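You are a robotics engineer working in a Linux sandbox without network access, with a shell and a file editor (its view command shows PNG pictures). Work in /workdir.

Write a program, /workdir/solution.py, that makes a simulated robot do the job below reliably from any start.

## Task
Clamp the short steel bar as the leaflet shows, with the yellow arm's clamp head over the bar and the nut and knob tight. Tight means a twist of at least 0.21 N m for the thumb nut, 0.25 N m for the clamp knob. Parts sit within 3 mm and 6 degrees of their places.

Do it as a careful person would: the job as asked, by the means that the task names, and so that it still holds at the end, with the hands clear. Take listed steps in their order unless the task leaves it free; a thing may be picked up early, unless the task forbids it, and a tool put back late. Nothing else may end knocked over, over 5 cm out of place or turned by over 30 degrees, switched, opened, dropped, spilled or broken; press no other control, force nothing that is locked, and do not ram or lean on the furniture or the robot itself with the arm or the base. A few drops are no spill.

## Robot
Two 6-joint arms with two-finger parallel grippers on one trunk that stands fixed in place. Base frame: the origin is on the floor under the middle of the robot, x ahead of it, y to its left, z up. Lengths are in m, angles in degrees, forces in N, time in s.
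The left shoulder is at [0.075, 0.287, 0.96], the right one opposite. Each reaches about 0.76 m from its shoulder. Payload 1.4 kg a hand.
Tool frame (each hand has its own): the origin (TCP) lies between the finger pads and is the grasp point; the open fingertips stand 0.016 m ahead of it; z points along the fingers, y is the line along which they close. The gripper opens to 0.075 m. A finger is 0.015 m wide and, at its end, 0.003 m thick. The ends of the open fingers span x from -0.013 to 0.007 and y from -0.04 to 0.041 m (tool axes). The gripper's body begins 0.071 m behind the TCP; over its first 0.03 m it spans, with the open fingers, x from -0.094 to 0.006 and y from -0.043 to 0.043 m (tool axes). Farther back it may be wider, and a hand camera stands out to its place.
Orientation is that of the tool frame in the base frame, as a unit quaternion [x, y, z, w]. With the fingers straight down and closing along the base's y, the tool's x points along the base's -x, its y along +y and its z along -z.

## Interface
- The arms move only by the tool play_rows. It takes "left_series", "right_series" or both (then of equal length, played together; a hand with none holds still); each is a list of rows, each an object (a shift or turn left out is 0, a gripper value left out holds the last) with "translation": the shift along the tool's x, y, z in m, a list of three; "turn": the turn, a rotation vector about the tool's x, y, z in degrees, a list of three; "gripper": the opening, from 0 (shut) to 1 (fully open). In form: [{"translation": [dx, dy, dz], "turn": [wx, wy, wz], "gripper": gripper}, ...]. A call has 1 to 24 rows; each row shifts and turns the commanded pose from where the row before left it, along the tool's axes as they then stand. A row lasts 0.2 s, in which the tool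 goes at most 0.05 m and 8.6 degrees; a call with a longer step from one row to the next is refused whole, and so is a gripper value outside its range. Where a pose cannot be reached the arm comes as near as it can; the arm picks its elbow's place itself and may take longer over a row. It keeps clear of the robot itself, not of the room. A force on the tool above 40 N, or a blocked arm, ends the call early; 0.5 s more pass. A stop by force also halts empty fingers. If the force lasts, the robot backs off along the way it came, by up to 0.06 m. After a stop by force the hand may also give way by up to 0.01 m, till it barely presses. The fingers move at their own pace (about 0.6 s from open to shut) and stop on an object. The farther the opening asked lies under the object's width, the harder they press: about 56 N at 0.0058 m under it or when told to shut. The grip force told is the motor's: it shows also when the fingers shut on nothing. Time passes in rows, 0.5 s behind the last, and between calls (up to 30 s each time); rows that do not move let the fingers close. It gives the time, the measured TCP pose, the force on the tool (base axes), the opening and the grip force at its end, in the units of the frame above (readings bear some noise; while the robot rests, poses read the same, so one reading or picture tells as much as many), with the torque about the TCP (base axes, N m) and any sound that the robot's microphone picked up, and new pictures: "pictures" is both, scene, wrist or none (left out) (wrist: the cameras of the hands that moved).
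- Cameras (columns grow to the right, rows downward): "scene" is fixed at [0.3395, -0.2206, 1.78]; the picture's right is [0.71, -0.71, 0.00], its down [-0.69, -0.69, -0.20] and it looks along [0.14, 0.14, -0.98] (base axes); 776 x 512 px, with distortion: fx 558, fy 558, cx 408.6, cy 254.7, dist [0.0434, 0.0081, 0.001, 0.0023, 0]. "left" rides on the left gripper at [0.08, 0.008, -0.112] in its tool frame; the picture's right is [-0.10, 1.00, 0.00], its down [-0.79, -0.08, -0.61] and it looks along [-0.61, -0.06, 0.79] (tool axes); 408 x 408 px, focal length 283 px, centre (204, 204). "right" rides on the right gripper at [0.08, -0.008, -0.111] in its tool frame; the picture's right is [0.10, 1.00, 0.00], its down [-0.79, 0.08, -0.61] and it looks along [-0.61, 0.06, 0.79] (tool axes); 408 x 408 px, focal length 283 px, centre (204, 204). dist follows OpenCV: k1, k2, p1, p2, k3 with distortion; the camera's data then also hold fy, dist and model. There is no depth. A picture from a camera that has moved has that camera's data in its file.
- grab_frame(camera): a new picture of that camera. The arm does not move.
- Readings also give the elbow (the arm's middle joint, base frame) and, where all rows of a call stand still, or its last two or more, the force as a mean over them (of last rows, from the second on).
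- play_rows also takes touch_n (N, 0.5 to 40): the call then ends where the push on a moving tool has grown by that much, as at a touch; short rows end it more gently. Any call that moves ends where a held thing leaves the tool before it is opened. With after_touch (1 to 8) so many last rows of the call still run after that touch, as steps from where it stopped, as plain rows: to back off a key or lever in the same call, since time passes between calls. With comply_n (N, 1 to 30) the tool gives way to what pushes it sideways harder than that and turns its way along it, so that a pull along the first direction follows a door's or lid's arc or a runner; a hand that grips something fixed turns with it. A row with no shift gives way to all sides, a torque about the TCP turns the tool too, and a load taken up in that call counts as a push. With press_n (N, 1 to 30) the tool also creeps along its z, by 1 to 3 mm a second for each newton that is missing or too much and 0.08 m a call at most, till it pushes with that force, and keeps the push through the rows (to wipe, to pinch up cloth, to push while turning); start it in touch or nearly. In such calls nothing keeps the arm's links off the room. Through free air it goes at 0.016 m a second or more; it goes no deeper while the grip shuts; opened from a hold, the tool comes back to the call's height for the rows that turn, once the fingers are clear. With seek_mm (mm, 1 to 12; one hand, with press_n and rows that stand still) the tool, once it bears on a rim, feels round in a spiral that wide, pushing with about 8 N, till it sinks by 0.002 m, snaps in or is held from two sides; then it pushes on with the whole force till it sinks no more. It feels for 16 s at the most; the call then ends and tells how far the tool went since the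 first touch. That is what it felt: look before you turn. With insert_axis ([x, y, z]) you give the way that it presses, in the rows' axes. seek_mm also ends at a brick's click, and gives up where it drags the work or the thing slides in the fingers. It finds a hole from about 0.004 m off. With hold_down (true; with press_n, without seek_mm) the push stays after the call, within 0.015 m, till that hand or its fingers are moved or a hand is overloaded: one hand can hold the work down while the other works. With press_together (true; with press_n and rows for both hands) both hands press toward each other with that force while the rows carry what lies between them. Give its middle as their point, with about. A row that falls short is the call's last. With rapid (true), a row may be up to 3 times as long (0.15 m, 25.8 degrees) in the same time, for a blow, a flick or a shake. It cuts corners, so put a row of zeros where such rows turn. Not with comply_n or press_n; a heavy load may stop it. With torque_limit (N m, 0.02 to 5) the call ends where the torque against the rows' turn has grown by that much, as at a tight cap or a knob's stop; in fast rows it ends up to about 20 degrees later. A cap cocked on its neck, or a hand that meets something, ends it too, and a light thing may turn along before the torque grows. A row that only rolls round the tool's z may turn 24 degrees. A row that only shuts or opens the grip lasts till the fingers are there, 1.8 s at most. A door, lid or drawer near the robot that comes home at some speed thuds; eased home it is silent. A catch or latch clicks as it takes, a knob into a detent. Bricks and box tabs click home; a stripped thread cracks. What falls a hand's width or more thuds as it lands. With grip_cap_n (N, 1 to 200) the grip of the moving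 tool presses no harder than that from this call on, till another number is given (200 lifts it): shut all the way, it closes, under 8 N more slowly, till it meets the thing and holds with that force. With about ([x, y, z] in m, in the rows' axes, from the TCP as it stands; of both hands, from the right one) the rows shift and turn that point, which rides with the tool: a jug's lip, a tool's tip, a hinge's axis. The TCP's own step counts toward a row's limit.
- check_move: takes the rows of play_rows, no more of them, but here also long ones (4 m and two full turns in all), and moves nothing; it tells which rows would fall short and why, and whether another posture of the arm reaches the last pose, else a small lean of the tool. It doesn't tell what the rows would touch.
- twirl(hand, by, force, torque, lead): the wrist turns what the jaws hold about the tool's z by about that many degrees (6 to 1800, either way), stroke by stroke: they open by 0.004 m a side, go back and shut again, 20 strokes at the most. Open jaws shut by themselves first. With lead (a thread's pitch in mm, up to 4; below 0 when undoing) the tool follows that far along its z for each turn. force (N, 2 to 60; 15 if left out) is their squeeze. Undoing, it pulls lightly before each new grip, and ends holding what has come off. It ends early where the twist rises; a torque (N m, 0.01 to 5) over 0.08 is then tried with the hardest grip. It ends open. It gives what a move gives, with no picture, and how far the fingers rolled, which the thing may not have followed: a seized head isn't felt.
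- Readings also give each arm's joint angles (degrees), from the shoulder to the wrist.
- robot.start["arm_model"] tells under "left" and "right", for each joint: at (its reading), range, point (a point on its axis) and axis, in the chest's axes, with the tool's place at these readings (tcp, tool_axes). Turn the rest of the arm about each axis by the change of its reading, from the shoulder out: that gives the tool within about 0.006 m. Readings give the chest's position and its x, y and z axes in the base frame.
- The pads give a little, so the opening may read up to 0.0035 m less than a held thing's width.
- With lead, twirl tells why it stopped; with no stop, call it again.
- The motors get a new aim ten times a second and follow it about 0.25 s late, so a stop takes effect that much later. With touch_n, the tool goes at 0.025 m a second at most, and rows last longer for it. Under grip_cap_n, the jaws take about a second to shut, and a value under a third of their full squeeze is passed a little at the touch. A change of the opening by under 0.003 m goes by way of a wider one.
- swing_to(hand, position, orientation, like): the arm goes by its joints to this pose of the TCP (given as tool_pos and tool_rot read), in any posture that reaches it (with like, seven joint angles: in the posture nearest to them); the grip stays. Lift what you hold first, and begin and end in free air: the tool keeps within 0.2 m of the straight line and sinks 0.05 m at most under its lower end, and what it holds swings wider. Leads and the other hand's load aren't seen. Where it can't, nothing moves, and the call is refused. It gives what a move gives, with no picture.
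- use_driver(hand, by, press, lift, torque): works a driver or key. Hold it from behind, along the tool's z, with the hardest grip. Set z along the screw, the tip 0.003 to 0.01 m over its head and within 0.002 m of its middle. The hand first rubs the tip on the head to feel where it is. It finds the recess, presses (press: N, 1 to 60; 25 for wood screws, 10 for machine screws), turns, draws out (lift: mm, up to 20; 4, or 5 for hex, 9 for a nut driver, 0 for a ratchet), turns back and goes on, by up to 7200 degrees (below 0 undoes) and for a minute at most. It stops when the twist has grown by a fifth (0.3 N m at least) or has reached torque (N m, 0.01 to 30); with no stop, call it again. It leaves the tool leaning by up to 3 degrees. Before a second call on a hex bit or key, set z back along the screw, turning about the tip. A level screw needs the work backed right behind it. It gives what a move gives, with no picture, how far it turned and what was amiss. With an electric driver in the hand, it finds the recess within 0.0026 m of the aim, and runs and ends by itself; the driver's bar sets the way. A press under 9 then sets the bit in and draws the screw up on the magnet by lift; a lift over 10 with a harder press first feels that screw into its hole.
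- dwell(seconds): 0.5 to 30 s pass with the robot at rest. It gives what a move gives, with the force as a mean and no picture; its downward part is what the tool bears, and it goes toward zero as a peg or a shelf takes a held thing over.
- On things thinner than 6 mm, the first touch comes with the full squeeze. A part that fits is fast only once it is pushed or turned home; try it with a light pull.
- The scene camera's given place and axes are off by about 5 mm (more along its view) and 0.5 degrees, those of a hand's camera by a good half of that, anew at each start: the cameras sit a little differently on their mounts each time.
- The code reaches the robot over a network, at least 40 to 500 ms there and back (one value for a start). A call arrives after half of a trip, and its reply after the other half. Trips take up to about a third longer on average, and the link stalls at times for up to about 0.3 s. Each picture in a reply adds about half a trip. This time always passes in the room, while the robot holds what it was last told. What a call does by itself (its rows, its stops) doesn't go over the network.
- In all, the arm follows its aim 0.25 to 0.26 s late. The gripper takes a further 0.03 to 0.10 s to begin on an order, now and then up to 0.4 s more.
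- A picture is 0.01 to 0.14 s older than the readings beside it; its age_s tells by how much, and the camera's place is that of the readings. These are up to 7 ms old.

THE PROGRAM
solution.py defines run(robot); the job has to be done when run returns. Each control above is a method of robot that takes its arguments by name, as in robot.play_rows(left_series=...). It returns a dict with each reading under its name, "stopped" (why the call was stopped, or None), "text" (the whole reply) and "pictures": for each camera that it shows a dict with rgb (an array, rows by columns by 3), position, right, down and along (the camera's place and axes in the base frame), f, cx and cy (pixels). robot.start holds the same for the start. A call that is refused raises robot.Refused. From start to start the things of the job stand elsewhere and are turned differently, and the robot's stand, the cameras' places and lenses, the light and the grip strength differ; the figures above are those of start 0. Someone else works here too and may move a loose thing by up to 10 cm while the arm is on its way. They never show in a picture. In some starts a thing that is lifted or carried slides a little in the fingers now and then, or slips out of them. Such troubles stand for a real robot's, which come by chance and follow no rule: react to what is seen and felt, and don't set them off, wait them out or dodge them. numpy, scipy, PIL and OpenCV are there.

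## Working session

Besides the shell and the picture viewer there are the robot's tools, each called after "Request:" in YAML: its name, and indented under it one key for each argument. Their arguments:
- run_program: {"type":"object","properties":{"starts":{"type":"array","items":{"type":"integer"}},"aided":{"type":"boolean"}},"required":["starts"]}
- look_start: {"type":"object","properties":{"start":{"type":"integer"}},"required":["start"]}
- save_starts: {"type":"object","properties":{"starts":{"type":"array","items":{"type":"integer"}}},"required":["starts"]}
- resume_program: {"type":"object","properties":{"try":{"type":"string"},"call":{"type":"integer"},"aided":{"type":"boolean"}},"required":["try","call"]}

Start 0 reads:
clock: 0.0
left_tool_pos: [0.2575, 0.0886, 1.0024]
left_tool_rot: [0.002, 1.0, -0.004, 0.0]
left_wrist_force: [-0.8, -0.2, -0.7]
left_moment: [-0.02, 0.02, -0.01]
left_width: 0.0749
left_grip_force: 0.1
left_joint angles: [41.1, 10.6, 0.0, 87.9, 81.2, 89.6, 40.9]
left_elbow: [0.1141, 0.2569, 1.2187]
right_tool_pos: [0.2867, -0.169, 1.0022]
right_tool_rot: [-0.002, 1.0, 0.004, 0.0]
right_wrist_force: [-0.5, -0.7, 0.1]
right_moment: [0.02, -0.05, -0.02]
right_width: 0.0752
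right_grip_force: 0.1
right_joint angles: [25.6, 6.2, 0.0, 93.1, 80.5, 89.5, 25.4]
right_elbow: [0.1064, -0.278, 1.2196]
chest position: [0.0001, -0.0001, 0.9601]
chest axes: [[1.0, 0.0002, 0.0], [-0.0002, 1.0, 0.0], [0.0, 0.0, 1.0]]
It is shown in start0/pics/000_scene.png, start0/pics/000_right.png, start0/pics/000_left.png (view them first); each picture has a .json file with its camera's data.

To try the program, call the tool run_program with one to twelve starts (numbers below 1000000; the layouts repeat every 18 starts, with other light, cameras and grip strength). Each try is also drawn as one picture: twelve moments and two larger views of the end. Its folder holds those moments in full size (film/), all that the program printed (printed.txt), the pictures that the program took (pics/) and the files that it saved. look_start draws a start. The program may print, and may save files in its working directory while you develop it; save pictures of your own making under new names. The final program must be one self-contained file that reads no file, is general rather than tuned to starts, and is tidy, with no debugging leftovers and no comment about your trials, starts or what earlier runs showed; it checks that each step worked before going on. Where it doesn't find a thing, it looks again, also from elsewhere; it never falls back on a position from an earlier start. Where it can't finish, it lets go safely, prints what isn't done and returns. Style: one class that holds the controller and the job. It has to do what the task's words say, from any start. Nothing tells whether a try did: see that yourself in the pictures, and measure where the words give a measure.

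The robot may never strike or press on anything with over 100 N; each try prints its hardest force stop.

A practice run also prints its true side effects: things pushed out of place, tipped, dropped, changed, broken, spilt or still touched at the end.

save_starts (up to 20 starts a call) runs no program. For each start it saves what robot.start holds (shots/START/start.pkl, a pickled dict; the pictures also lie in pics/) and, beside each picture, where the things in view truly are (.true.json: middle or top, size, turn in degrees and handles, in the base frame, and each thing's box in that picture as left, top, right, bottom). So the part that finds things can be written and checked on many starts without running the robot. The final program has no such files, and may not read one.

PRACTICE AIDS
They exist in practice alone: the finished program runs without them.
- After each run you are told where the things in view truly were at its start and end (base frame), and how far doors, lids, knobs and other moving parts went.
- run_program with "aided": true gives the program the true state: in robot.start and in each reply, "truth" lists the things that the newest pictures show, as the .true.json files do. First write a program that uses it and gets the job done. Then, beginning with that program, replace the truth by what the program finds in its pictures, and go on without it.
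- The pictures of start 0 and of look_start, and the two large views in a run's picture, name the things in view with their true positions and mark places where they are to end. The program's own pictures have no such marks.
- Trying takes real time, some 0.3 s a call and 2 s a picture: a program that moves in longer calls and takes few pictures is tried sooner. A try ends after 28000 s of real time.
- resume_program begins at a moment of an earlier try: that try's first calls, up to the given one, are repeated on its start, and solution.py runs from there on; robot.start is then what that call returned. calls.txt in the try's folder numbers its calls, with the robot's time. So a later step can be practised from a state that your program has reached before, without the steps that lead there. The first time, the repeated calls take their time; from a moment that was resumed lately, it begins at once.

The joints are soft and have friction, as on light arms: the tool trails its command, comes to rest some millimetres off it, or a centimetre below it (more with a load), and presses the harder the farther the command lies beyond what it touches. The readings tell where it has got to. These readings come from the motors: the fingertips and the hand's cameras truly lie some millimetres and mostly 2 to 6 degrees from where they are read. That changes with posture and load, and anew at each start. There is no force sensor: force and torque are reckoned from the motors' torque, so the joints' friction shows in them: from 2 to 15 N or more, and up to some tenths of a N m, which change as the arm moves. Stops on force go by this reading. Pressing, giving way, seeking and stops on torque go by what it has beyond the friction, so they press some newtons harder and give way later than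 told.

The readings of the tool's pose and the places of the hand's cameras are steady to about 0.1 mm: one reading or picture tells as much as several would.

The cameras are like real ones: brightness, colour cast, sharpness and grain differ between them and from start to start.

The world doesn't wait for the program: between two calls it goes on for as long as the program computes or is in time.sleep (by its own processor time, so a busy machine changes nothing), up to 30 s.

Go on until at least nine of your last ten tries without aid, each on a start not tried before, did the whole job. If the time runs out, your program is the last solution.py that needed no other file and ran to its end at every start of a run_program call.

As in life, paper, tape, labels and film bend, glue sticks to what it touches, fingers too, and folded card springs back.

```bash
cd /workdir; ls -laR . | head -50; cat start0/pics/*.json; nproc; free -g
```

```text
.:
total 16
drwxr-xr-x  4 agent agent 4096 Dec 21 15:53 .
drwxr-xr-x 22 root  root  4096 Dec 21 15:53 ..
drwxr-xr-x  2 agent agent 4096 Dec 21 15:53 pics
drwxr-xr-x  3 agent agent 4096 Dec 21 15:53 start0

./pics:
total 8
drwxr-xr-x 2 agent agent 4096 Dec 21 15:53 .
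drwxr-xr-x 4 agent agent 4096 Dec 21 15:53 ..

./start0:
total 12
drwxr-xr-x 3 agent agent 4096 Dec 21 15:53 .
drwxr-xr-x 4 agent agent 4096 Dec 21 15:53 ..
drwxr-xr-x 2 agent agent 4096 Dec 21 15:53 pics

./start0/pics:
total 872
drwxr-xr-x 2 agent agent   4096 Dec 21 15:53 .
drwxr-xr-x 3 agent agent   4096 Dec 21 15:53 ..
-rw-r--r-- 1 agent agent    200 Jan  1  1970 000_left.json
-rw-r--r-- 1 agent agent 203951 Jan  1  1970 000_left.png
-rw-r--r-- 1 agent agent    198 Jan  1  1970 000_right.json
-rw-r--r-- 1 agent agent 208304 Jan  1  1970 000_right.png
-rw-r--r-- 1 agent agent    271 Jan  1  1970 000_scene.json
-rw-r--r-- 1 agent agent 456498 Jan  1  1970 000_scene.png
{"position": [0.1785, 0.0972, 1.1134], "right": [0.1007, 0.9949, -0.0093], "down": [0.7869, -0.0739, 0.6126], "along": [0.6087, -0.0689, -0.7903], "f": 282.9, "cx": 204.0, "cy": 204.0, "age_s": 0.102}{"position": [0.2073, -0.1782, 1.1126], "right": [-0.1015, 0.9948, 0.0084], "down": [0.787, 0.0751, 0.6123], "along": [0.6085, 0.0687, -0.7905], "f": 282.9, "cx": 204.0, "cy": 204.0, "age_s": 0.135}{"position": [0.3395, -0.2206, 1.78], "right": [0.7086, -0.7057, 0.0], "down": [-0.692, -0.6948, -0.196], "along": [0.1383, 0.1389, -0.9806], "f": 558.0, "cx": 408.6, "cy": 254.7, "fy": 558.0, "dist": [0.0434, 0.0081, 0.001, 0.0023, 0], "model": "radial", "age_s": 0.132}2
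               total        used        free      shared  buff/cache   available
Mem:               3           0           3           0           0           3
Swap:              0           0           0
```

View /workdir/start0/pics/000_scene.png

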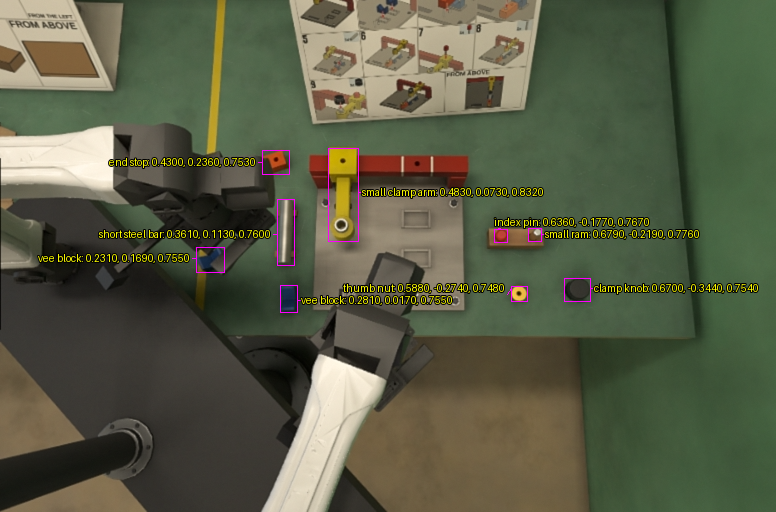

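View /workdir/start0/pics/000_right.png

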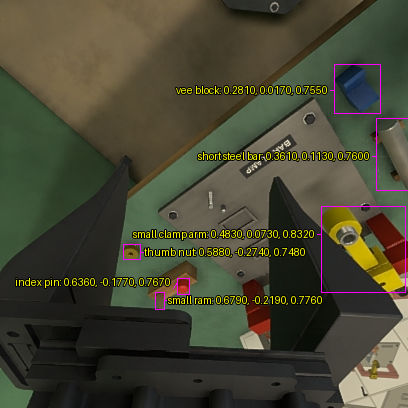

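View /workdir/start0/pics/000_left.png

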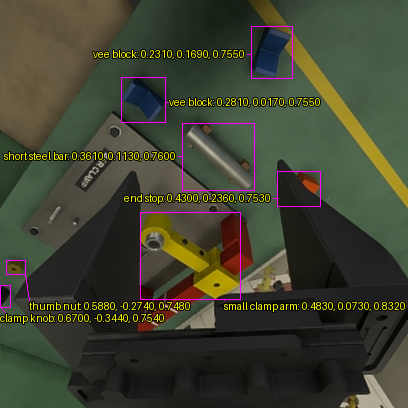

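Request:
save_starts:
  starts: [0,1,2,3,4,5,6,7,8,9,10,11,12,13,14,15,16,17]

```text
shots/0: start.pkl, pics/000_scene.true.json, pics/000_right.true.json, pics/000_left.true.json
shots/1: start.pkl, pics/000_scene.true.json, pics/000_right.true.json, pics/000_left.true.json
shots/2: start.pkl, pics/000_scene.true.json, pics/000_right.true.json, pics/000_left.true.json
shots/3: start.pkl, pics/000_scene.true.json, pics/000_right.true.json, pics/000_left.true.json
shots/4: start.pkl, pics/000_scene.true.json, pics/000_right.true.json, pics/000_left.true.json
shots/5: start.pkl, pics/000_scene.true.json, pics/000_right.true.json, pics/000_left.true.json
shots/6: start.pkl, pics/000_scene.true.json, pics/000_right.true.json, pics/000_left.true.json
shots/7: start.pkl, pics/000_scene.true.json, pics/000_right.true.json, pics/000_left.true.json
shots/8: start.pkl, pics/000_scene.true.json, pics/000_right.true.json, pics/000_left.true.json
shots/9: start.pkl, pics/000_scene.true.json, pics/000_right.true.json, pics/000_left.true.json
shots/10: start.pkl, pics/000_scene.true.json, pics/000_right.true.json, pics/000_left.true.json
shots/11: start.pkl, pics/000_scene.true.json, pics/000_right.true.json, pics/000_left.true.json
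shots/12: start.pkl, pics/000_scene.true.json, pics/000_right.true.json, pics/000_left.true.json
shots/13: start.pkl, pics/000_scene.true.json, pics/000_right.true.json, pics/000_left.true.json
shots/14: start.pkl, pics/000_scene.true.json, pics/000_right.true.json, pics/000_left.true.json
shots/15: start.pkl, pics/000_scene.true.json, pics/000_right.true.json, pics/000_left.true.json
shots/16: start.pkl, pics/000_scene.true.json, pics/000_right.true.json, pics/000_left.true.json
shots/17: start.pkl, pics/000_scene.true.json, pics/000_right.true.json, pics/000_left.true.json
```

```bash
cd /workdir; ls -R shots | head -40; cat shots/0/pics/*scene*.true.json 2>/dev/null || find shots/0 -type f; python3 -c "import cv2,scipy,numpy,sys;print(cv2.__version__,scipy.__version__,numpy.__version__,sys.version)"; pip list 2>/dev/null
```

```text
shots:
0
1
10
11
12
13
14
15
16
17
2
3
4
5
6
7
8
9

shots/0:
pics
start.pkl

shots/0/pics:
000_left.json
000_left.png
000_left.true.json
000_right.json
000_right.png
000_right.true.json
000_scene.json
000_scene.png
000_scene.true.json

shots/1:
pics
start.pkl

shots/1/pics:
{"time_s": 0.0, "things": [{"name": "vee block", "centre": [0.281, 0.017, 0.755], "size": [0.045, 0.025, 0.03], "yaw": 48.0, "tilt": 0, "foot_top_z": [0.74, 0.77], "box": [280, 285, 297, 312]}, {"name": "vee block", "centre": [0.231, 0.169, 0.755], "size": [0.045, 0.025, 0.03], "yaw": -17.0, "tilt": 0, "foot_top_z": [0.74, 0.77], "box": [196, 247, 224, 272]}, {"name": "end stop", "centre": [0.43, 0.236, 0.753], "size": [0.028, 0.064, 0.026], "yaw": -115.0, "tilt": 0, "foot_top_z": [0.74, 0.766], "box": [262, 150, 289, 174]}, {"name": "short steel bar", "centre": [0.361, 0.113, 0.76], "size": [0.025, 0.12, 0.025], "yaw": -45.0, "tilt": 4, "foot_top_z": [0.747, 0.774],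 "box": [277, 199, 294, 265]}, {"name": "index pin", "centre": [0.636, -0.177, 0.767], "size": [0.022, 0.022, 0.05], "yaw": -45.0, "tilt": 0, "foot_top_z": [0.742, 0.792], "box": [494, 229, 507, 242]}, {"name": "small ram", "centre": [0.679, -0.219, 0.776], "size": [0.014, 0.014, 0.072], "yaw": -45.0, "tilt": 0, "foot_top_z": [0.74, 0.812], "box": [528, 228, 541, 241]}, {"name": "thumb nut", "centre": [0.588, -0.274, 0.748], "size": [0.028, 0.028, 0.015], "yaw": -10.0, "tilt": 0, "foot_top_z": [0.74, 0.755], "box": [511, 286, 527, 301]}, {"name": "clamp knob", "centre": [0.67, -0.344, 0.754], "size": [0.04, 0.04, 0.028], "yaw": -77.0, "tilt": 0, "foot_top_z": [0.74, 0.769], "box": [564, 278, 590, 301]}, {"name": "small clamp arm", "centre": [0.483, 0.073, 0.832], "handles": [[0.474, 0.064, 0.832]], "moves": "slides", "axis": [0.71, -0.71, 0.0], "now": 0.0, "shut_open": [0.0, 0.164], "box": [328, 148, 358, 241]}]}4.12.0 1.16.1 2.3.5 3.13.15 (main, Aug  5 2026, 12:25:43) [GCC 15.3.0]
```

```bash
cd /workdir; cat > mont.py <<'E'
import sys,cv2,numpy as np
def mont(files,cols,out,scale=1.0):
    ims=[cv2.imread(f) if isinstance(f,str) else f for f in files]
    ims=[cv2.resize(i,None,fx=scale,fy=scale,interpolation=cv2.INTER_CUBIC if scale>1 else cv2.INTER_AREA) for i in ims]
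    h=max(i.shape[0] for i in ims); w=max(i.shape[1] for i in ims)
    rows=(len(ims)+cols-1)//cols
    M=np.zeros((rows*h,cols*w,3),np.uint8)
    for k,i in enumerate(ims):
        M[(k//cols)*h:(k//cols)*h+i.shape[0],(k%cols)*w:(k%cols)*w+i.shape[1]]=i
    cv2.imwrite(out,M)
if __name__=="__main__":
    mont(sys.argv[4:],int(sys.argv[2]),sys.argv[1],float(sys.argv[3]))
E
mkdir -p v; python3 mont.py v/a.png 2 1 shots/{0,1,2,3,4,5}/pics/000_scene.png; python3 mont.py v/b.png 2 1 shots/{6,7,8,9,10,11}/pics/000_scene.png;python3 mont.py v/c.png 2 1 shots/{12,13,14,15,16,17}/pics/000_scene.png
python3 -c "
import pickle
d=pickle.load(open('shots/0/start.pkl','rb'))
for k,v in d.items():
    if k!='pictures': print(k,repr(v))
print({k:{a:(b.shape if a=='rgb' else b) for a,b in v.items()} for k,v in d['pictures'].items()})
"
```

```text
stopped None
text 'clock: 0.0\nleft_tool_pos: [0.2575, 0.0886, 1.0024]\nleft_tool_rot: [0.002, 1.0, -0.004, 0.0]\nleft_wrist_force: [-0.8, -0.2, -0.7]\nleft_moment: [-0.02, 0.02, -0.01]\nleft_width: 0.0749\nleft_grip_force: 0.1\nleft_joint angles: [41.1, 10.6, 0.0, 87.9, 81.2, 89.6, 40.9]\nleft_elbow: [0.1141, 0.2569, 1.2187]\nright_tool_pos: [0.2867, -0.169, 1.0022]\nright_tool_rot: [-0.002, 1.0, 0.004, 0.0]\nright_wrist_force: [-0.5, -0.7, 0.1]\nright_moment: [0.02, -0.05, -0.02]\nright_width: 0.0752\nright_grip_force: 0.1\nright_joint angles: [25.6, 6.2, 0.0, 93.1, 80.5, 89.5, 25.4]\nright_elbow: [0.1064, -0.278, 1.2196]\nchest position: [0.0001, -0.0001, 0.9601]\nchest axes: [[1.0, 0.0002, 0.0], [-0.0002, 1.0, 0.0], [0.0, 0.0, 1.0]]'
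clock 0.0
left_tool_pos [0.2575, 0.0886, 1.0024]
left_tool_rot [0.002, 1.0, -0.004, 0.0]
left_wrist_force [-0.8, -0.2, -0.7]
left_moment [-0.02, 0.02, -0.01]
left_width 0.0749
left_grip_force 0.1
left_joint angles [41.1, 10.6, 0.0, 87.9, 81.2, 89.6, 40.9]
left_elbow [0.1141, 0.2569, 1.2187]
right_tool_pos [0.2867, -0.169, 1.0022]
right_tool_rot [-0.002, 1.0, 0.004, 0.0]
right_wrist_force [-0.5, -0.7, 0.1]
right_moment [0.02, -0.05, -0.02]
right_width 0.0752
right_grip_force 0.1
right_joint angles [25.6, 6.2, 0.0, 93.1, 80.5, 89.5, 25.4]
right_elbow [0.1064, -0.278, 1.2196]
chest position [0.0001, -0.0001, 0.9601]
chest axes [[1.0, 0.0002, 0.0], [-0.0002, 1.0, 0.0], [0.0, 0.0, 1.0]]
arm_model {'left': {'at': [41.07, 10.62, 0.0, 87.85, 81.21, 89.64, 40.87], 'range': [[-148.0, 173.0], [-88.0, 118.0], [0.0, 0.0], [2.0, 175.0], [-88.0, 88.0], [2.0, 178.0], [-118.0, 118.0]], 'point': [[0.06, 0.3, -0.0409], [0.0751, 0.2868, 0.0], [0.0751, 0.2868, 0.0], [0.1117, 0.2549, 0.2595], [0.3011, 0.0899, 0.2827], [0.3312, 0.0637, 0.2089], [0.3014, 0.0893, 0.1734]], 'axis': [[0.0, 0.0, -1.0], [0.657, 0.7539, 0.0], [0.0, 0.0, 0.0], [0.657, 0.7539, 0.0], [0.657, 0.7539, 0.0], [0.7539, -0.657, 0.0055], [0.0, 0.0083, 1.0]], 'slides': [False, False, False, False, False, False, False], 'tcp': [0.2574, 0.0884, 0.0424], 'tool_axes': [[-1.0, 0.0035, -0.0001], [0.0035, 1.0, -0.0083], [0.0, -0.0083, -1.0]]}, 'right': {'at': [25.59, 6.17, 0.0, 93.09, 80.51, 89.52, 25.36], 'range': [[-148.0, 173.0], [-88.0, 118.0], [0.0, 0.0], [2.0, 175.0], [-88.0, 88.0], [2.0, 178.0], [-118.0, 118.0]], 'point': [[0.06, -0.3, -0.0409], [0.078, -0.2913, 0.0], [0.078, -0.2913, 0.0], [0.1036, -0.2791, 0.2625], [0.3304, -0.1705, 0.2823], [0.3663, -0.1533, 0.2084], [0.3307, -0.17, 0.173]], 'axis': [[0.0, 0.0, 1.0], [-0.432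, 0.9019, 0.0], [0.0, 0.0, 0.0], [-0.432, 0.9019, 0.0], [-0.432, 0.9019, 0.0], [-0.9019, -0.432, -0.0039], [-0.0001, 0.0093, -1.0]], 'slides': [False, False, False, False, False, False, False], 'tcp': [0.2867, -0.169, 0.042], 'tool_axes': [[-1.0, -0.004, 0.0001], [-0.004, 1.0, 0.0093], [-0.0001, 0.0093, -1.0]]}}
{'scene': {'position': array([ 0.3395, -0.2206,  1.78  ]), 'right': array([ 0.7086, -0.7057,  0.    ]), 'down': array([-0.692 , -0.6948, -0.196 ]), 'along': array([ 0.1383,  0.1389, -0.9806]), 'f': 558.0, 'cx': 408.6, 'cy': 254.7, 'fy': 558.0, 'dist': array([0.0434, 0.0081, 0.001 , 0.0023, 0.    ]), 'model': 'radial', 'age_s': 0.132, 'rgb': (512, 776, 3)}, 'right': {'position': array([ 0.2073, -0.1782,  1.1126]), 'right': array([-0.1015,  0.9948,  0.0084]), 'down': array([0.787 , 0.0751, 0.6123]), 'along': array([ 0.6085,  0.0687, -0.7905]), 'f': 282.9, 'cx': 204.0, 'cy': 204.0, 'age_s': 0.135, 'rgb': (408, 408, 3)}, 'left': {'position': array([0.1785, 0.0972, 1.1134]), 'right': array([ 0.1007,  0.9949, -0.0093]), 'down': array([ 0.7869, -0.0739,  0.6126]), 'along': array([ 0.6087, -0.0689, -0.7903]), 'f': 282.9, 'cx': 204.0, 'cy': 204.0, 'age_s': 0.102, 'rgb': (408, 408, 3)}}
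```

View /workdir/v/a.png

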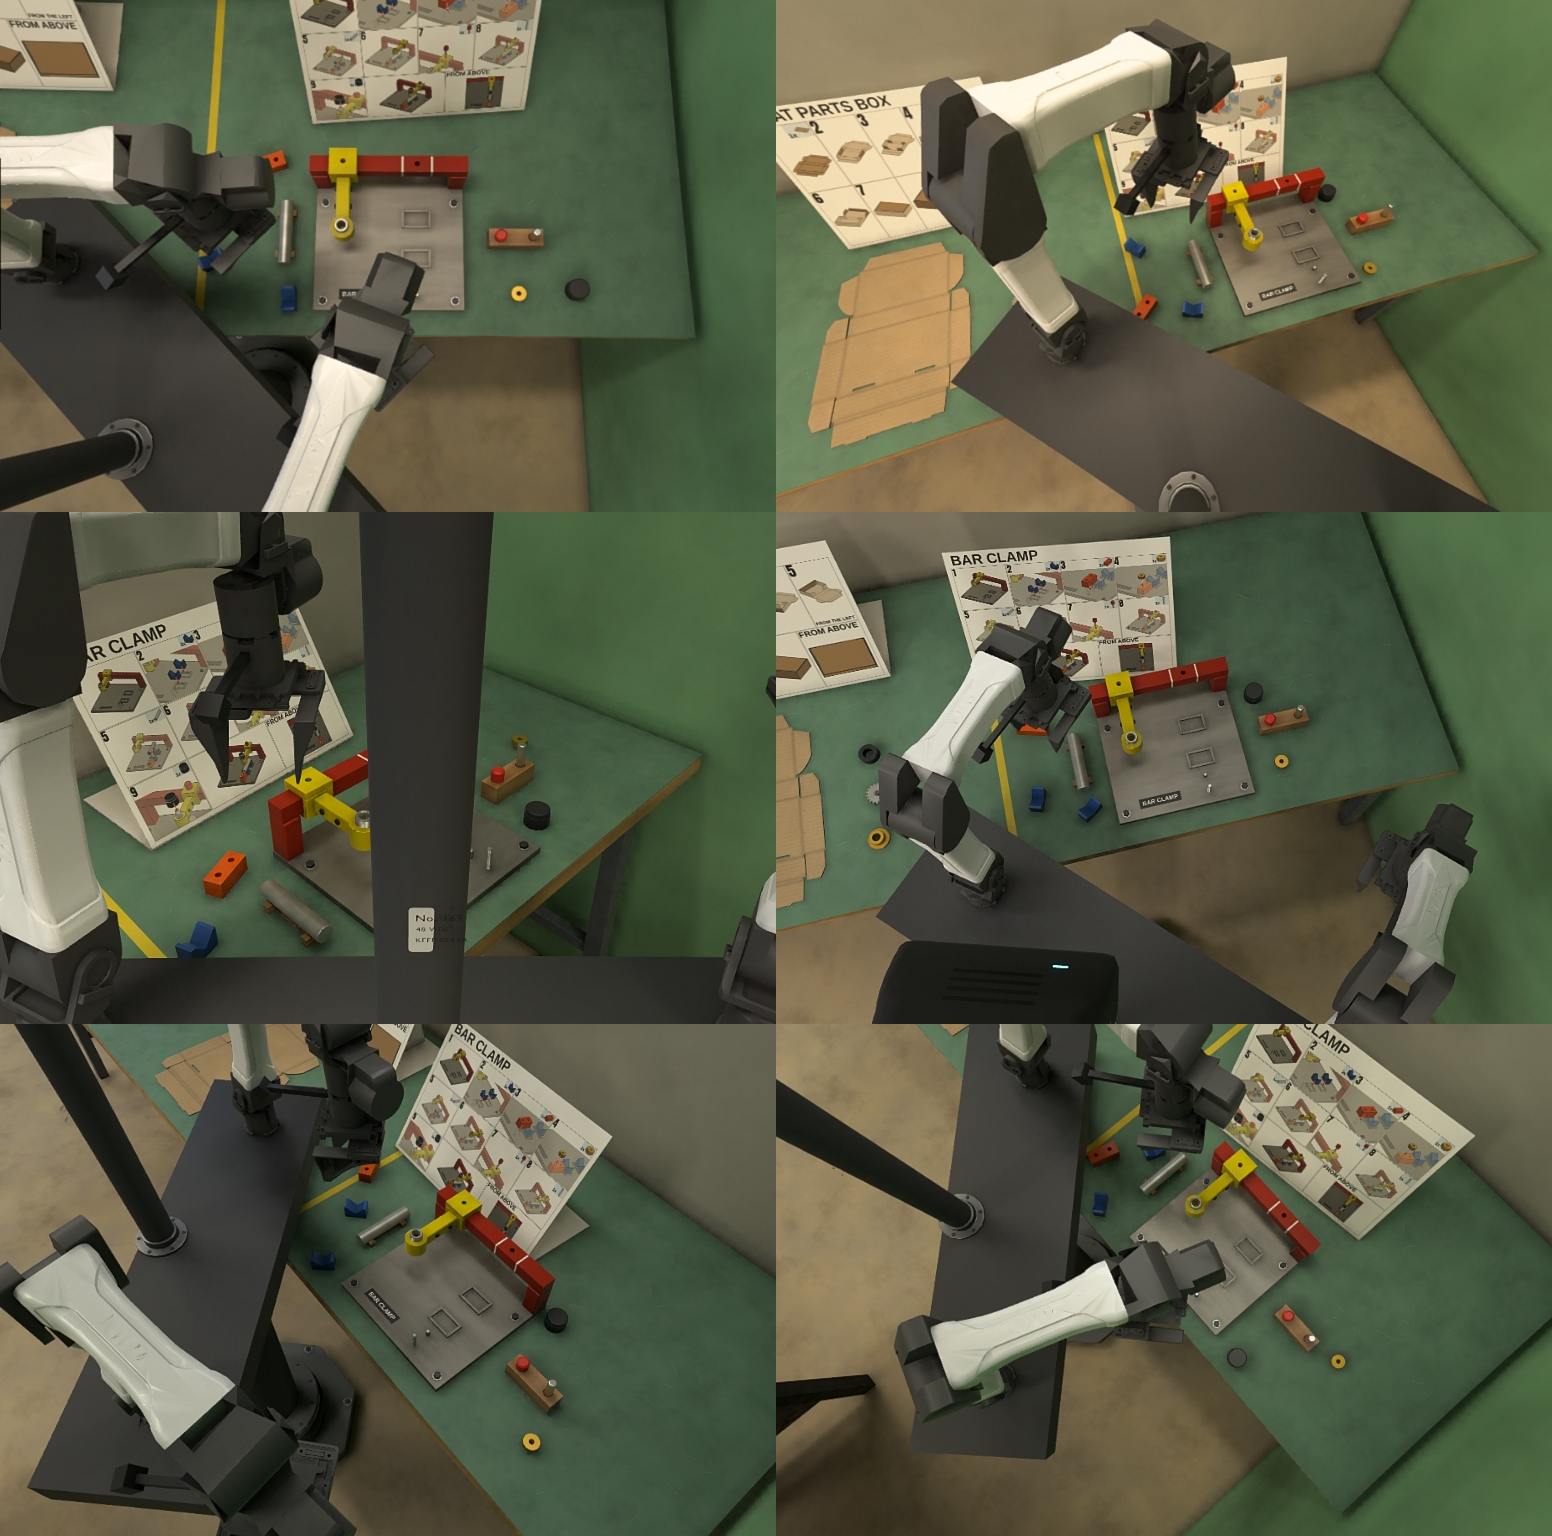

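View /workdir/v/b.png

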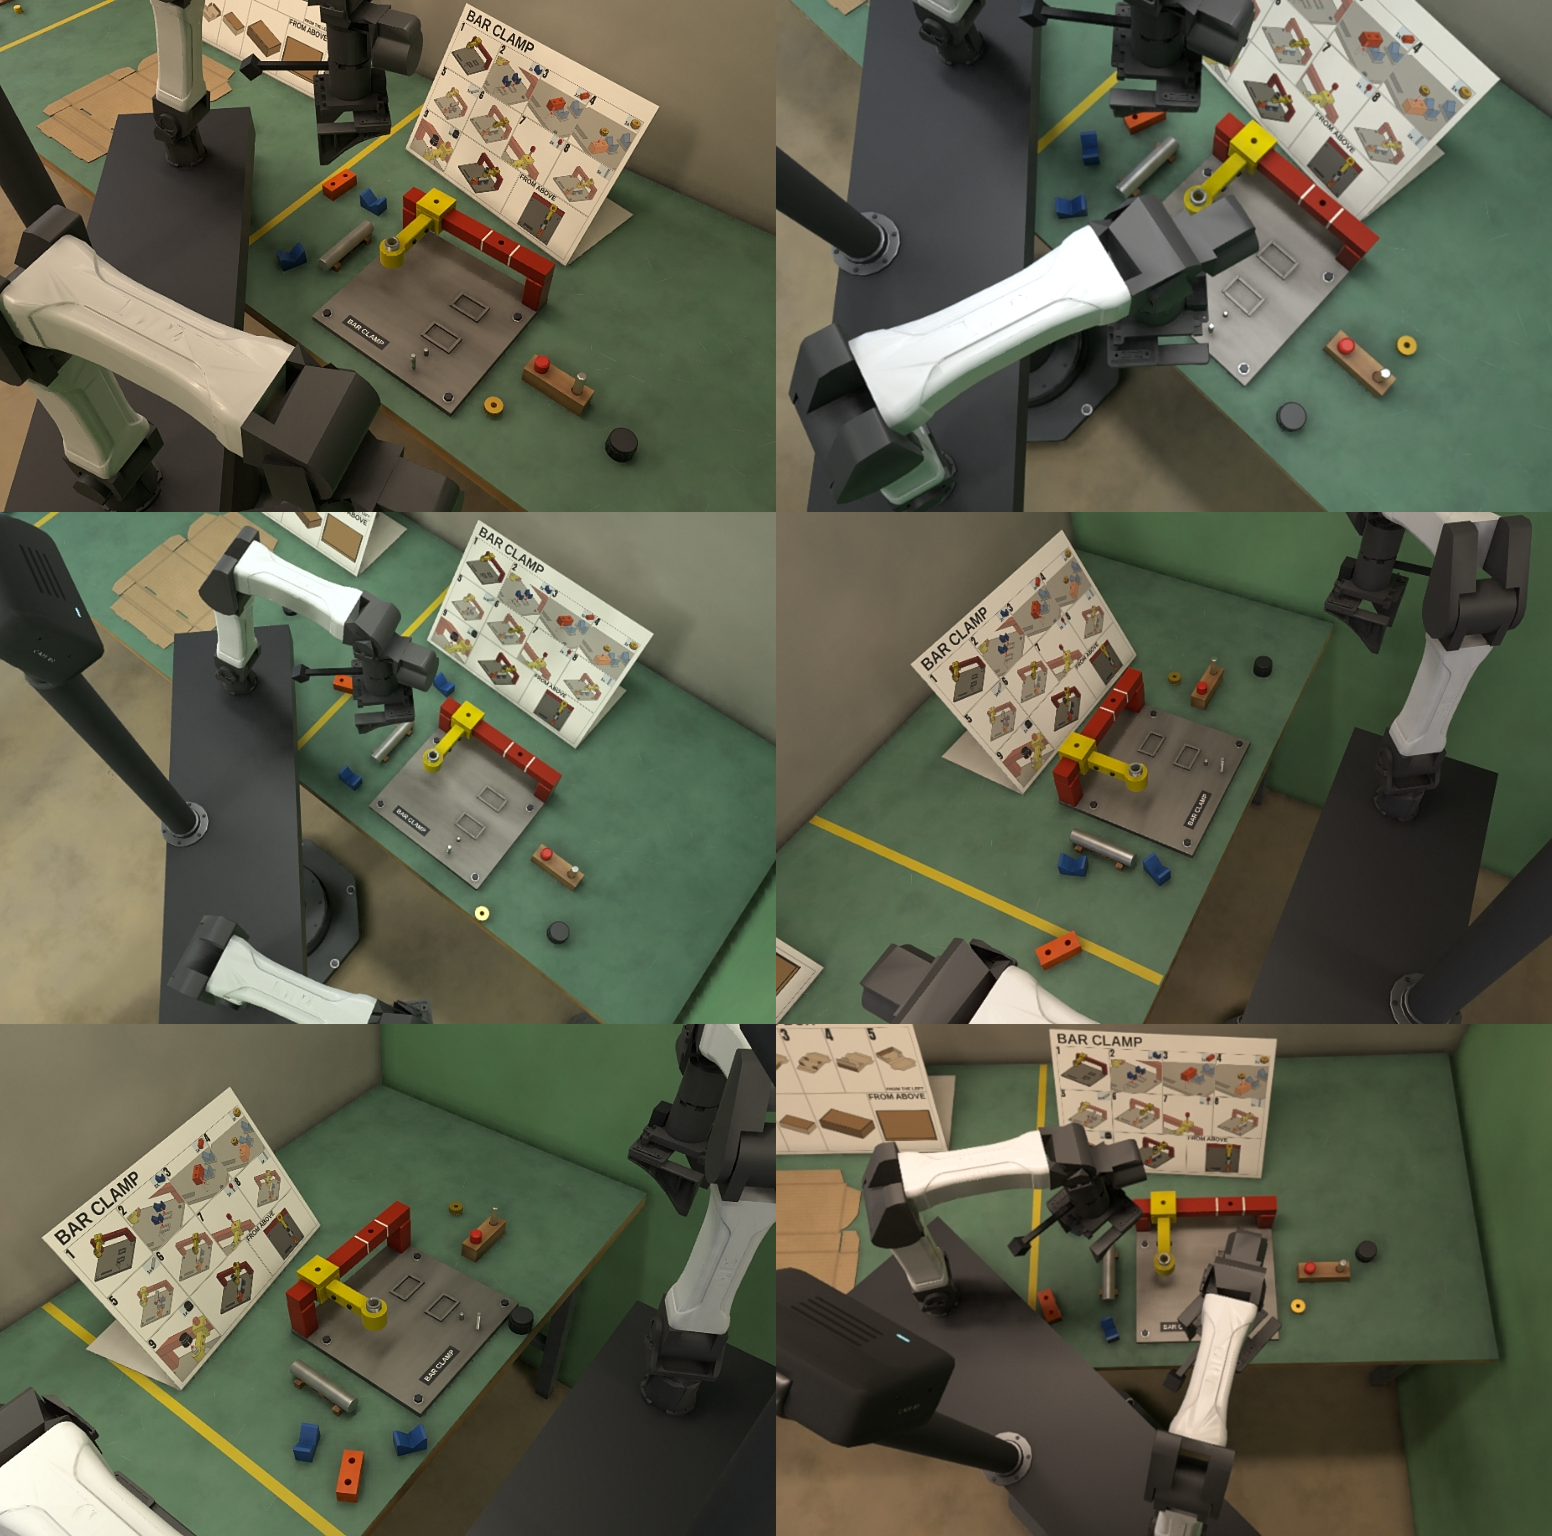

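View /workdir/v/c.png

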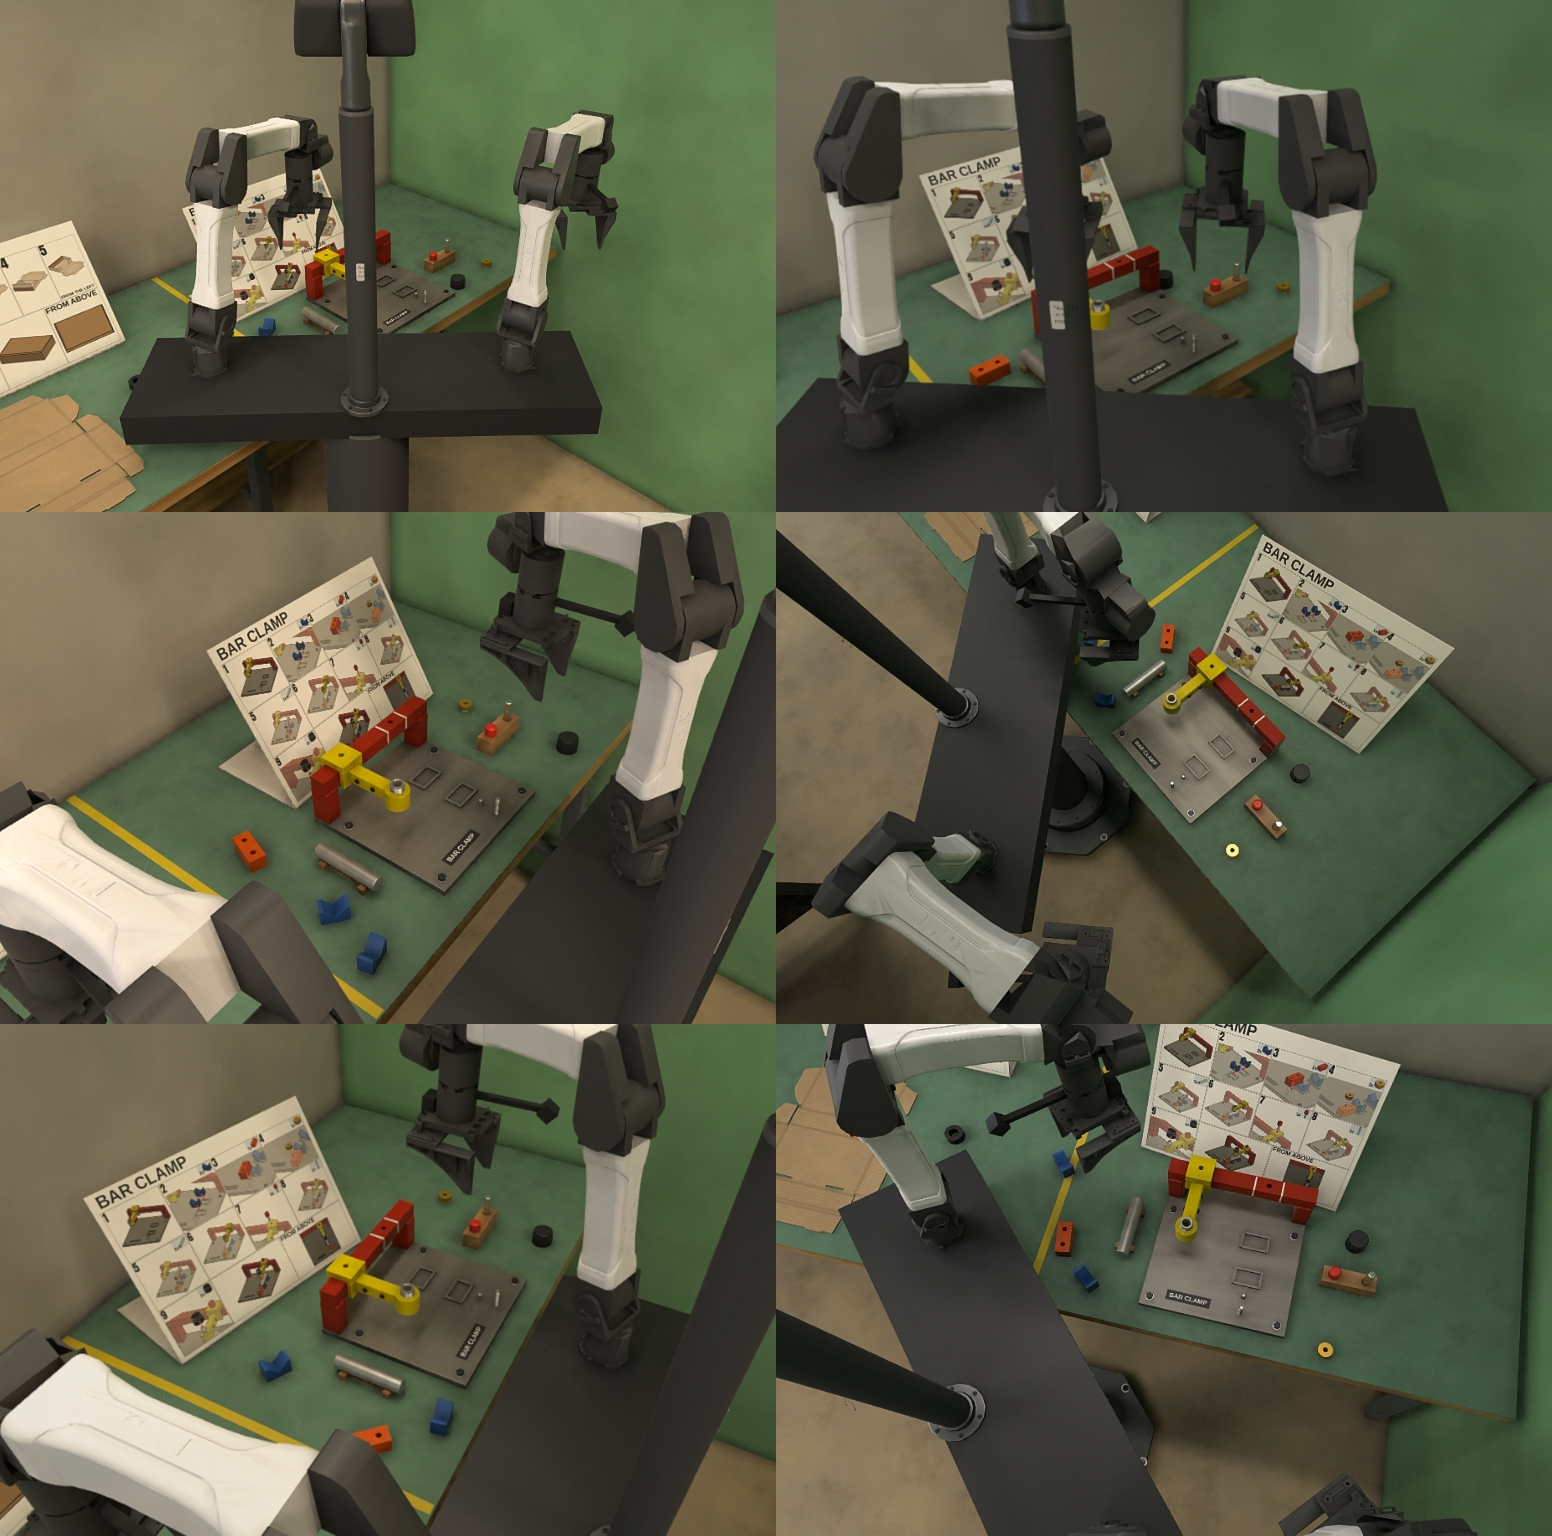

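```bash
cd /workdir; cat > lay.py <<'E'
import json,pickle,numpy as np,sys
for s in range(18):
    d=pickle.load(open(f'shots/{s}/start.pkl','rb'))
    th={}
    for c in ['scene','left','right']:
        for t in json.load(open(f'shots/{s}/pics/000_{c}.true.json'))['things']:
            th[(t['name'],tuple(t['centre']))]=t
    p=d['pictures']['scene']
    print(s,'cam',p['position'],p['f'],p['rgb'].shape,'L',d['left_tool_pos'],'R',d['right_tool_pos'],d['pictures']['left']['f'],d['pictures']['left']['rgb'].shape)
    arm=[t for t in th.values() if 'arm' in t['name']]
    if not arm: print('noarm',[k for k in th]); continue
    arm=arm[0]; a=np.array(arm['axis'][:2]); a/=np.linalg.norm(a); b=np.array([-a[1],a[0]]); ang=np.degrees(np.arctan2(a[1],a[0]))
    o=np.array(arm['centre'][:2])
    print('   arm',arm['centre'],'ang %.0f'%ang,arm['shut_open'],arm['now'],' | '.join('%s %.0f,%.0f y%.0f'%(t['name'].split()[-1],1e3*(np.array(t['centre'][:2])-o)@a,1e3*(np.array(t['centre'][:2])-o)@b,t['yaw']-ang) for t in sorted(th.values(),key=lambda t:t['name']) if t is not arm and 'yaw' in t))
E
python3 lay.py
```

```text
0 cam [ 0.3395 -0.2206  1.78  ] 558.0 (512, 776, 3) L [0.2575, 0.0886, 1.0024] R [0.2867, -0.169, 1.0022] 282.9 (408, 408, 3)
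   arm [0.483, 0.073, 0.832] ang -45 [0.0, 0.164] 0.0 knob 427,-163 y-32 | stop -153,78 y-70 | pin 285,-69 y0 | bar -115,-58 y0 | ram 345,-68 y0 | nut 320,-171 y35 | block -103,-182 y93 | block -246,-110 y28
1 cam [0.013  0.0314 1.4848] 357.3 (512, 776, 3) L [0.3188, 0.2295, 1.0008] R [0.2879, -0.4296, 0.9992] 282.9 (408, 408, 3)
   arm [0.483, 0.143, 0.832] ang -45 [0.0, 0.164] 0.0 knob 262,44 y-16 | stop -265,-127 y131 | pin 284,-68 y0 | leaflet -36,213 y-4 | bar -115,-58 y0 | ram 344,-67 y0 | pinion -515,-28 y0 | nut 252,-180 y-92 | block -248,30 y-49 | block -163,-158 y-22
2 cam [-0.3335  0.0083  1.4143] 706.3 (512, 776, 3) L [0.2918, 0.1603, 1.0016] R [0.2744, -0.4473, 1.0005] 282.9 (408, 408, 3)
   arm [0.447, 0.108, 0.832] ang -45 [0.0, 0.164] 0.0 knob 274,-156 y202 | stop -134,71 y115 | pin 285,-67 y0 | bar -114,-57 y0 | ram 345,-68 y0 | nut 436,-1 y69 | block -231,-14 y20 | block -166,-183 y-13
3 cam [ 0.069  -0.1017  2.1215] 706.3 (512, 776, 3) L [0.3113, 0.3347, 1.0018] R [0.3965, -0.302, 0.8848] 282.9 (408, 408, 3)
   arm [0.483, 0.285, 0.832] ang -45 [0.0, 0.164] 0.0 flange -525,-118 y0 | knob 273,8 y-122 | stop -193,42 y74 | pin 285,-69 y0 | leaflet -64,223 y-8 | bar -115,-58 y0 | ram 345,-68 y0 | pinion -515,-28 y0 | nut 289,-152 y-124 | block -208,-116 y-107 | block -111,-161 y36
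4 cam [ 0.4559 -0.6065  1.6904] 592.4 (512, 776, 3) L [0.2568, 0.0916, 1.002] R [0.2587, -0.4641, 1.0005] 282.9 (408, 408, 3)
   arm [0.447, 0.108, 0.832] ang -45 [0.0, 0.164] 0.0 knob 255,55 y-28 | stop -265,21 y213 | pin 285,-67 y0 | leaflet -76,194 y-3 | bar -114,-57 y0 | ram 346,-67 y0 | nut 384,-141 y-18 | block -121,-200 y48 | block -189,-71 y223
5 cam [ 0.4007 -0.2243  1.7748] 488.6 (512, 776, 3) L [0.3071, 0.1365, 1.0024] R [0.2996, -0.1464, 1.0022] 282.9 (408, 408, 3)
   arm [0.447, 0.108, 0.832] ang -45 [0.0, 0.164] 0.0 knob 282,-199 y201 | stop -235,-125 y-16 | pin 285,-67 y0 | leaflet 46,228 y8 | bar -114,-57 y0 | ram 346,-67 y0 | nut 422,-47 y147 | block -169,-37 y71 | block -153,-204 y132
6 cam [ 0.3515 -0.6582  1.6352] 683.2 (512, 776, 3) L [0.3048, 0.135, 1.0024] R [0.2735, -0.4526, 1.0005] 282.9 (408, 408, 3)
   arm [0.447, 0.108, 0.832] ang -45 [0.0, 0.164] 0.0 knob 432,-91 y104 | stop -234,54 y-5 | pin 285,-67 y0 | leaflet 14,283 y-10 | bar -114,-57 y0 | ram 346,-67 y0 | nut 261,-153 y198 | block -173,-135 y67 | block -151,57 y1
7 cam [ 0.3613 -0.3068  1.7596] 704.5 (512, 776, 3) L [0.3021, 0.1455, 1.002] R [0.3027, -0.1409, 1.0026] 282.9 (408, 408, 3)
   arm [0.447, 0.108, 0.832] ang -45 [0.0, 0.164] 0.0 knob 295,-189 y-10 | stop -180,4 y-19 | pin 285,-67 y0 | leaflet -17,218 y-7 | bar -114,-57 y0 | ram 346,-67 y0 | nut 349,2 y127 | block -153,-183 y50 | block -202,-95 y141
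8 cam [ 0.3239 -0.481   2.1165] 706.3 (512, 776, 3) L [0.3049, 0.1347, 1.0021] R [0.2756, -0.4459, 1.0264] 282.9 (408, 408, 3)
   arm [0.483, 0.143, 0.832] ang -45 [0.0, 0.164] 0.0 knob 388,-172 y31 | stop -279,-12 y111 | pin 284,-68 y0 | bar -115,-58 y0 | ram 344,-67 y0 | nut 255,-233 y176 | block -128,-180 y-1 | block -115,121 y172
9 cam [0.1424 0.353  1.6914] 621.8 (512, 776, 3) L [0.3053, 0.3008, 1.0] R [0.1716, -0.5337, 1.0003] 282.9 (408, 408, 3)
noarm [('vee block', (0.515, -0.027, 0.755)), ('vee block', (0.383, -0.079, 0.755)), ('end stop', (0.46, 0.108, 0.753)), ('short steel bar', (0.485, -0.076, 0.76)), ('index pin', (0.475, -0.475, 0.767)), ('small ram', (0.475, -0.535, 0.776)), ('thumb nut', (0.552, -0.506, 0.748)), ('clamp knob', (0.391, -0.614, 0.754)), ('brass flange', (0.425, 0.335, 0.749)), ('flat parts box right front ear', (0.403, 0.458, 0.741)), ('steel pinion', (0.515, 0.325, 0.748)), ('flat parts box right side', (0.487, 0.458, 0.741)), ('flat parts box inner wall', (0.358, 0.575, 0.741)), ('flat parts box wall top', (0.381, 0.575, 0.741)), ('flat parts box front wall', (0.405, 0.575, 0.741)), ('shaft collar', (0.605, 0.335, 0.748))]
10 cam [0.0076 0.3254 1.633 ] 689.8 (512, 776, 3) L [0.3048, 0.3028, 0.9989] R [0.1574, -0.5425, 0.9992] 282.9 (408, 408, 3)
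noarm [('vee block', (0.325, -0.085, 0.755)), ('vee block', (0.44, 0.009, 0.755)), ('end stop', (0.357, 0.009, 0.753)), ('short steel bar', (0.485, -0.076, 0.76)), ('index pin', (0.475, -0.475, 0.767)), ('small ram', (0.475, -0.535, 0.776)), ('thumb nut', (0.57, -0.55, 0.748)), ('clamp knob', (0.316, -0.376, 0.754)), ('brass flange', (0.425, 0.335, 0.749)), ('flat parts box right front ear', (0.403, 0.458, 0.741)), ('steel pinion', (0.515, 0.325, 0.748)), ('flat parts box right side', (0.487, 0.458, 0.741)), ('flat parts box inner wall', (0.358, 0.575, 0.741)), ('flat parts box wall top', (0.381, 0.575, 0.741)), ('flat parts box front wall', (0.405, 0.575, 0.741)), ('shaft collar', (0.605, 0.335, 0.748))]
11 cam [ 0.1015 -0.2918  2.0936] 706.3 (512, 776, 3) L [0.2953, 0.1478, 1.0016] R [0.3011, -0.1413, 1.0025] 282.9 (408, 408, 3)
   arm [0.447, 0.108, 0.832] ang -45 [0.0, 0.164] 0.0 knob 407,-25 y92 | stop -231,-126 y21 | pin 285,-67 y0 | leaflet 3,263 y-5 | bar -114,-57 y0 | ram 346,-67 y0 | nut 261,-136 y-45 | block -111,-176 y-70 | block -191,49 y149
12 cam [-1.0671 -0.0346  1.7235] 706.3 (512, 776, 3) L [0.3036, 0.1423, 1.0025] R [0.2532, -0.471, 1.0223] 282.9 (408, 408, 3)
   arm [0.483, 0.073, 0.832] ang -45 [0.0, 0.164] 0.0 knob 263,-175 y83 | pin 285,-69 y0 | leaflet -47,203 y0 | bar -115,-58 y0 | ram 345,-68 y0 | nut 404,-163 y18 | block -220,16 y31 | block -182,-195 y-78
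13 cam [-0.6296 -0.1619  1.5249] 706.3 (512, 776, 3) L [0.2553, 0.0949, 1.0017] R [0.3006, -0.152, 1.0043] 282.9 (408, 408, 3)
   arm [0.447, 0.108, 0.832] ang -45 [0.0, 0.164] 0.0 knob 250,54 y-2 | stop -180,8 y-89 | pin 285,-67 y0 | bar -114,-57 y0 | ram 346,-67 y0 | nut 426,-128 y1 | block -115,-190 y99 | block -206,-170 y69
14 cam [-0.0818  0.4054  1.5951] 706.3 (512, 776, 3) L [0.3055, 0.3003, 1.0009] R [0.2842, -0.4295, 1.0014] 282.9 (408, 408, 3)
   arm [0.493, -0.24, 0.832] ang -90 [0.0, 0.164] 0.0 flange -525,-118 y0 | knob 369,-187 y139 | stop -180,92 y162 | pin 285,-68 y0 | bar -114,-58 y0 | ram 345,-68 y0 | pinion -515,-28 y0 | nut 361,37 y-3 | block -212,-185 y193 | block -187,-93 y-38
15 cam [ 0.461  -0.3429  1.7985] 475.5 (512, 776, 3) L [0.2543, 0.0969, 1.002] R [0.2606, -0.4653, 1.0009] 282.9 (408, 408, 3)
   arm [0.447, 0.108, 0.832] ang -45 [0.0, 0.164] 0.0 knob 293,62 y-129 | stop -161,52 y223 | pin 285,-67 y0 | bar -114,-57 y0 | ram 346,-67 y0 | nut 322,-169 y104 | block -133,-163 y222 | block -283,-88 y128
16 cam [-0.0034  0.4422  1.6283] 706.3 (512, 776, 3) L [0.3057, 0.2979, 1.0279] R [0.3116, -0.4011, 1.0297] 282.9 (408, 408, 3)
   arm [0.443, -0.29, 0.832] ang -90 [0.0, 0.164] 0.0 flange -525,-118 y0 | knob 348,-186 y235 | stop -224,-119 y224 | pin 285,-68 y0 | bar -114,-58 y0 | ram 345,-68 y0 | pinion -515,-28 y0 | nut 385,42 y26 | block -135,-196 y10 | block -167,86 y-28
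17 cam [ 0.178  -0.2803  1.8068] 593.2 (512, 776, 3) L [0.3135, 0.2407, 1.0012] R [0.2842, -0.4312, 1.0002] 282.9 (408, 408, 3)
   arm [0.483, 0.143, 0.832] ang -45 [0.0, 0.164] 0.0 knob 322,19 y131 | stop -233,-111 y11 | pin 284,-68 y0 | leaflet 76,201 y-7 | collar -526,62 y0 | bar -115,-58 y0 | ram 344,-67 y0 | nut 295,-209 y182 | block -284,47 y-45 | block -168,-180 y-37
```

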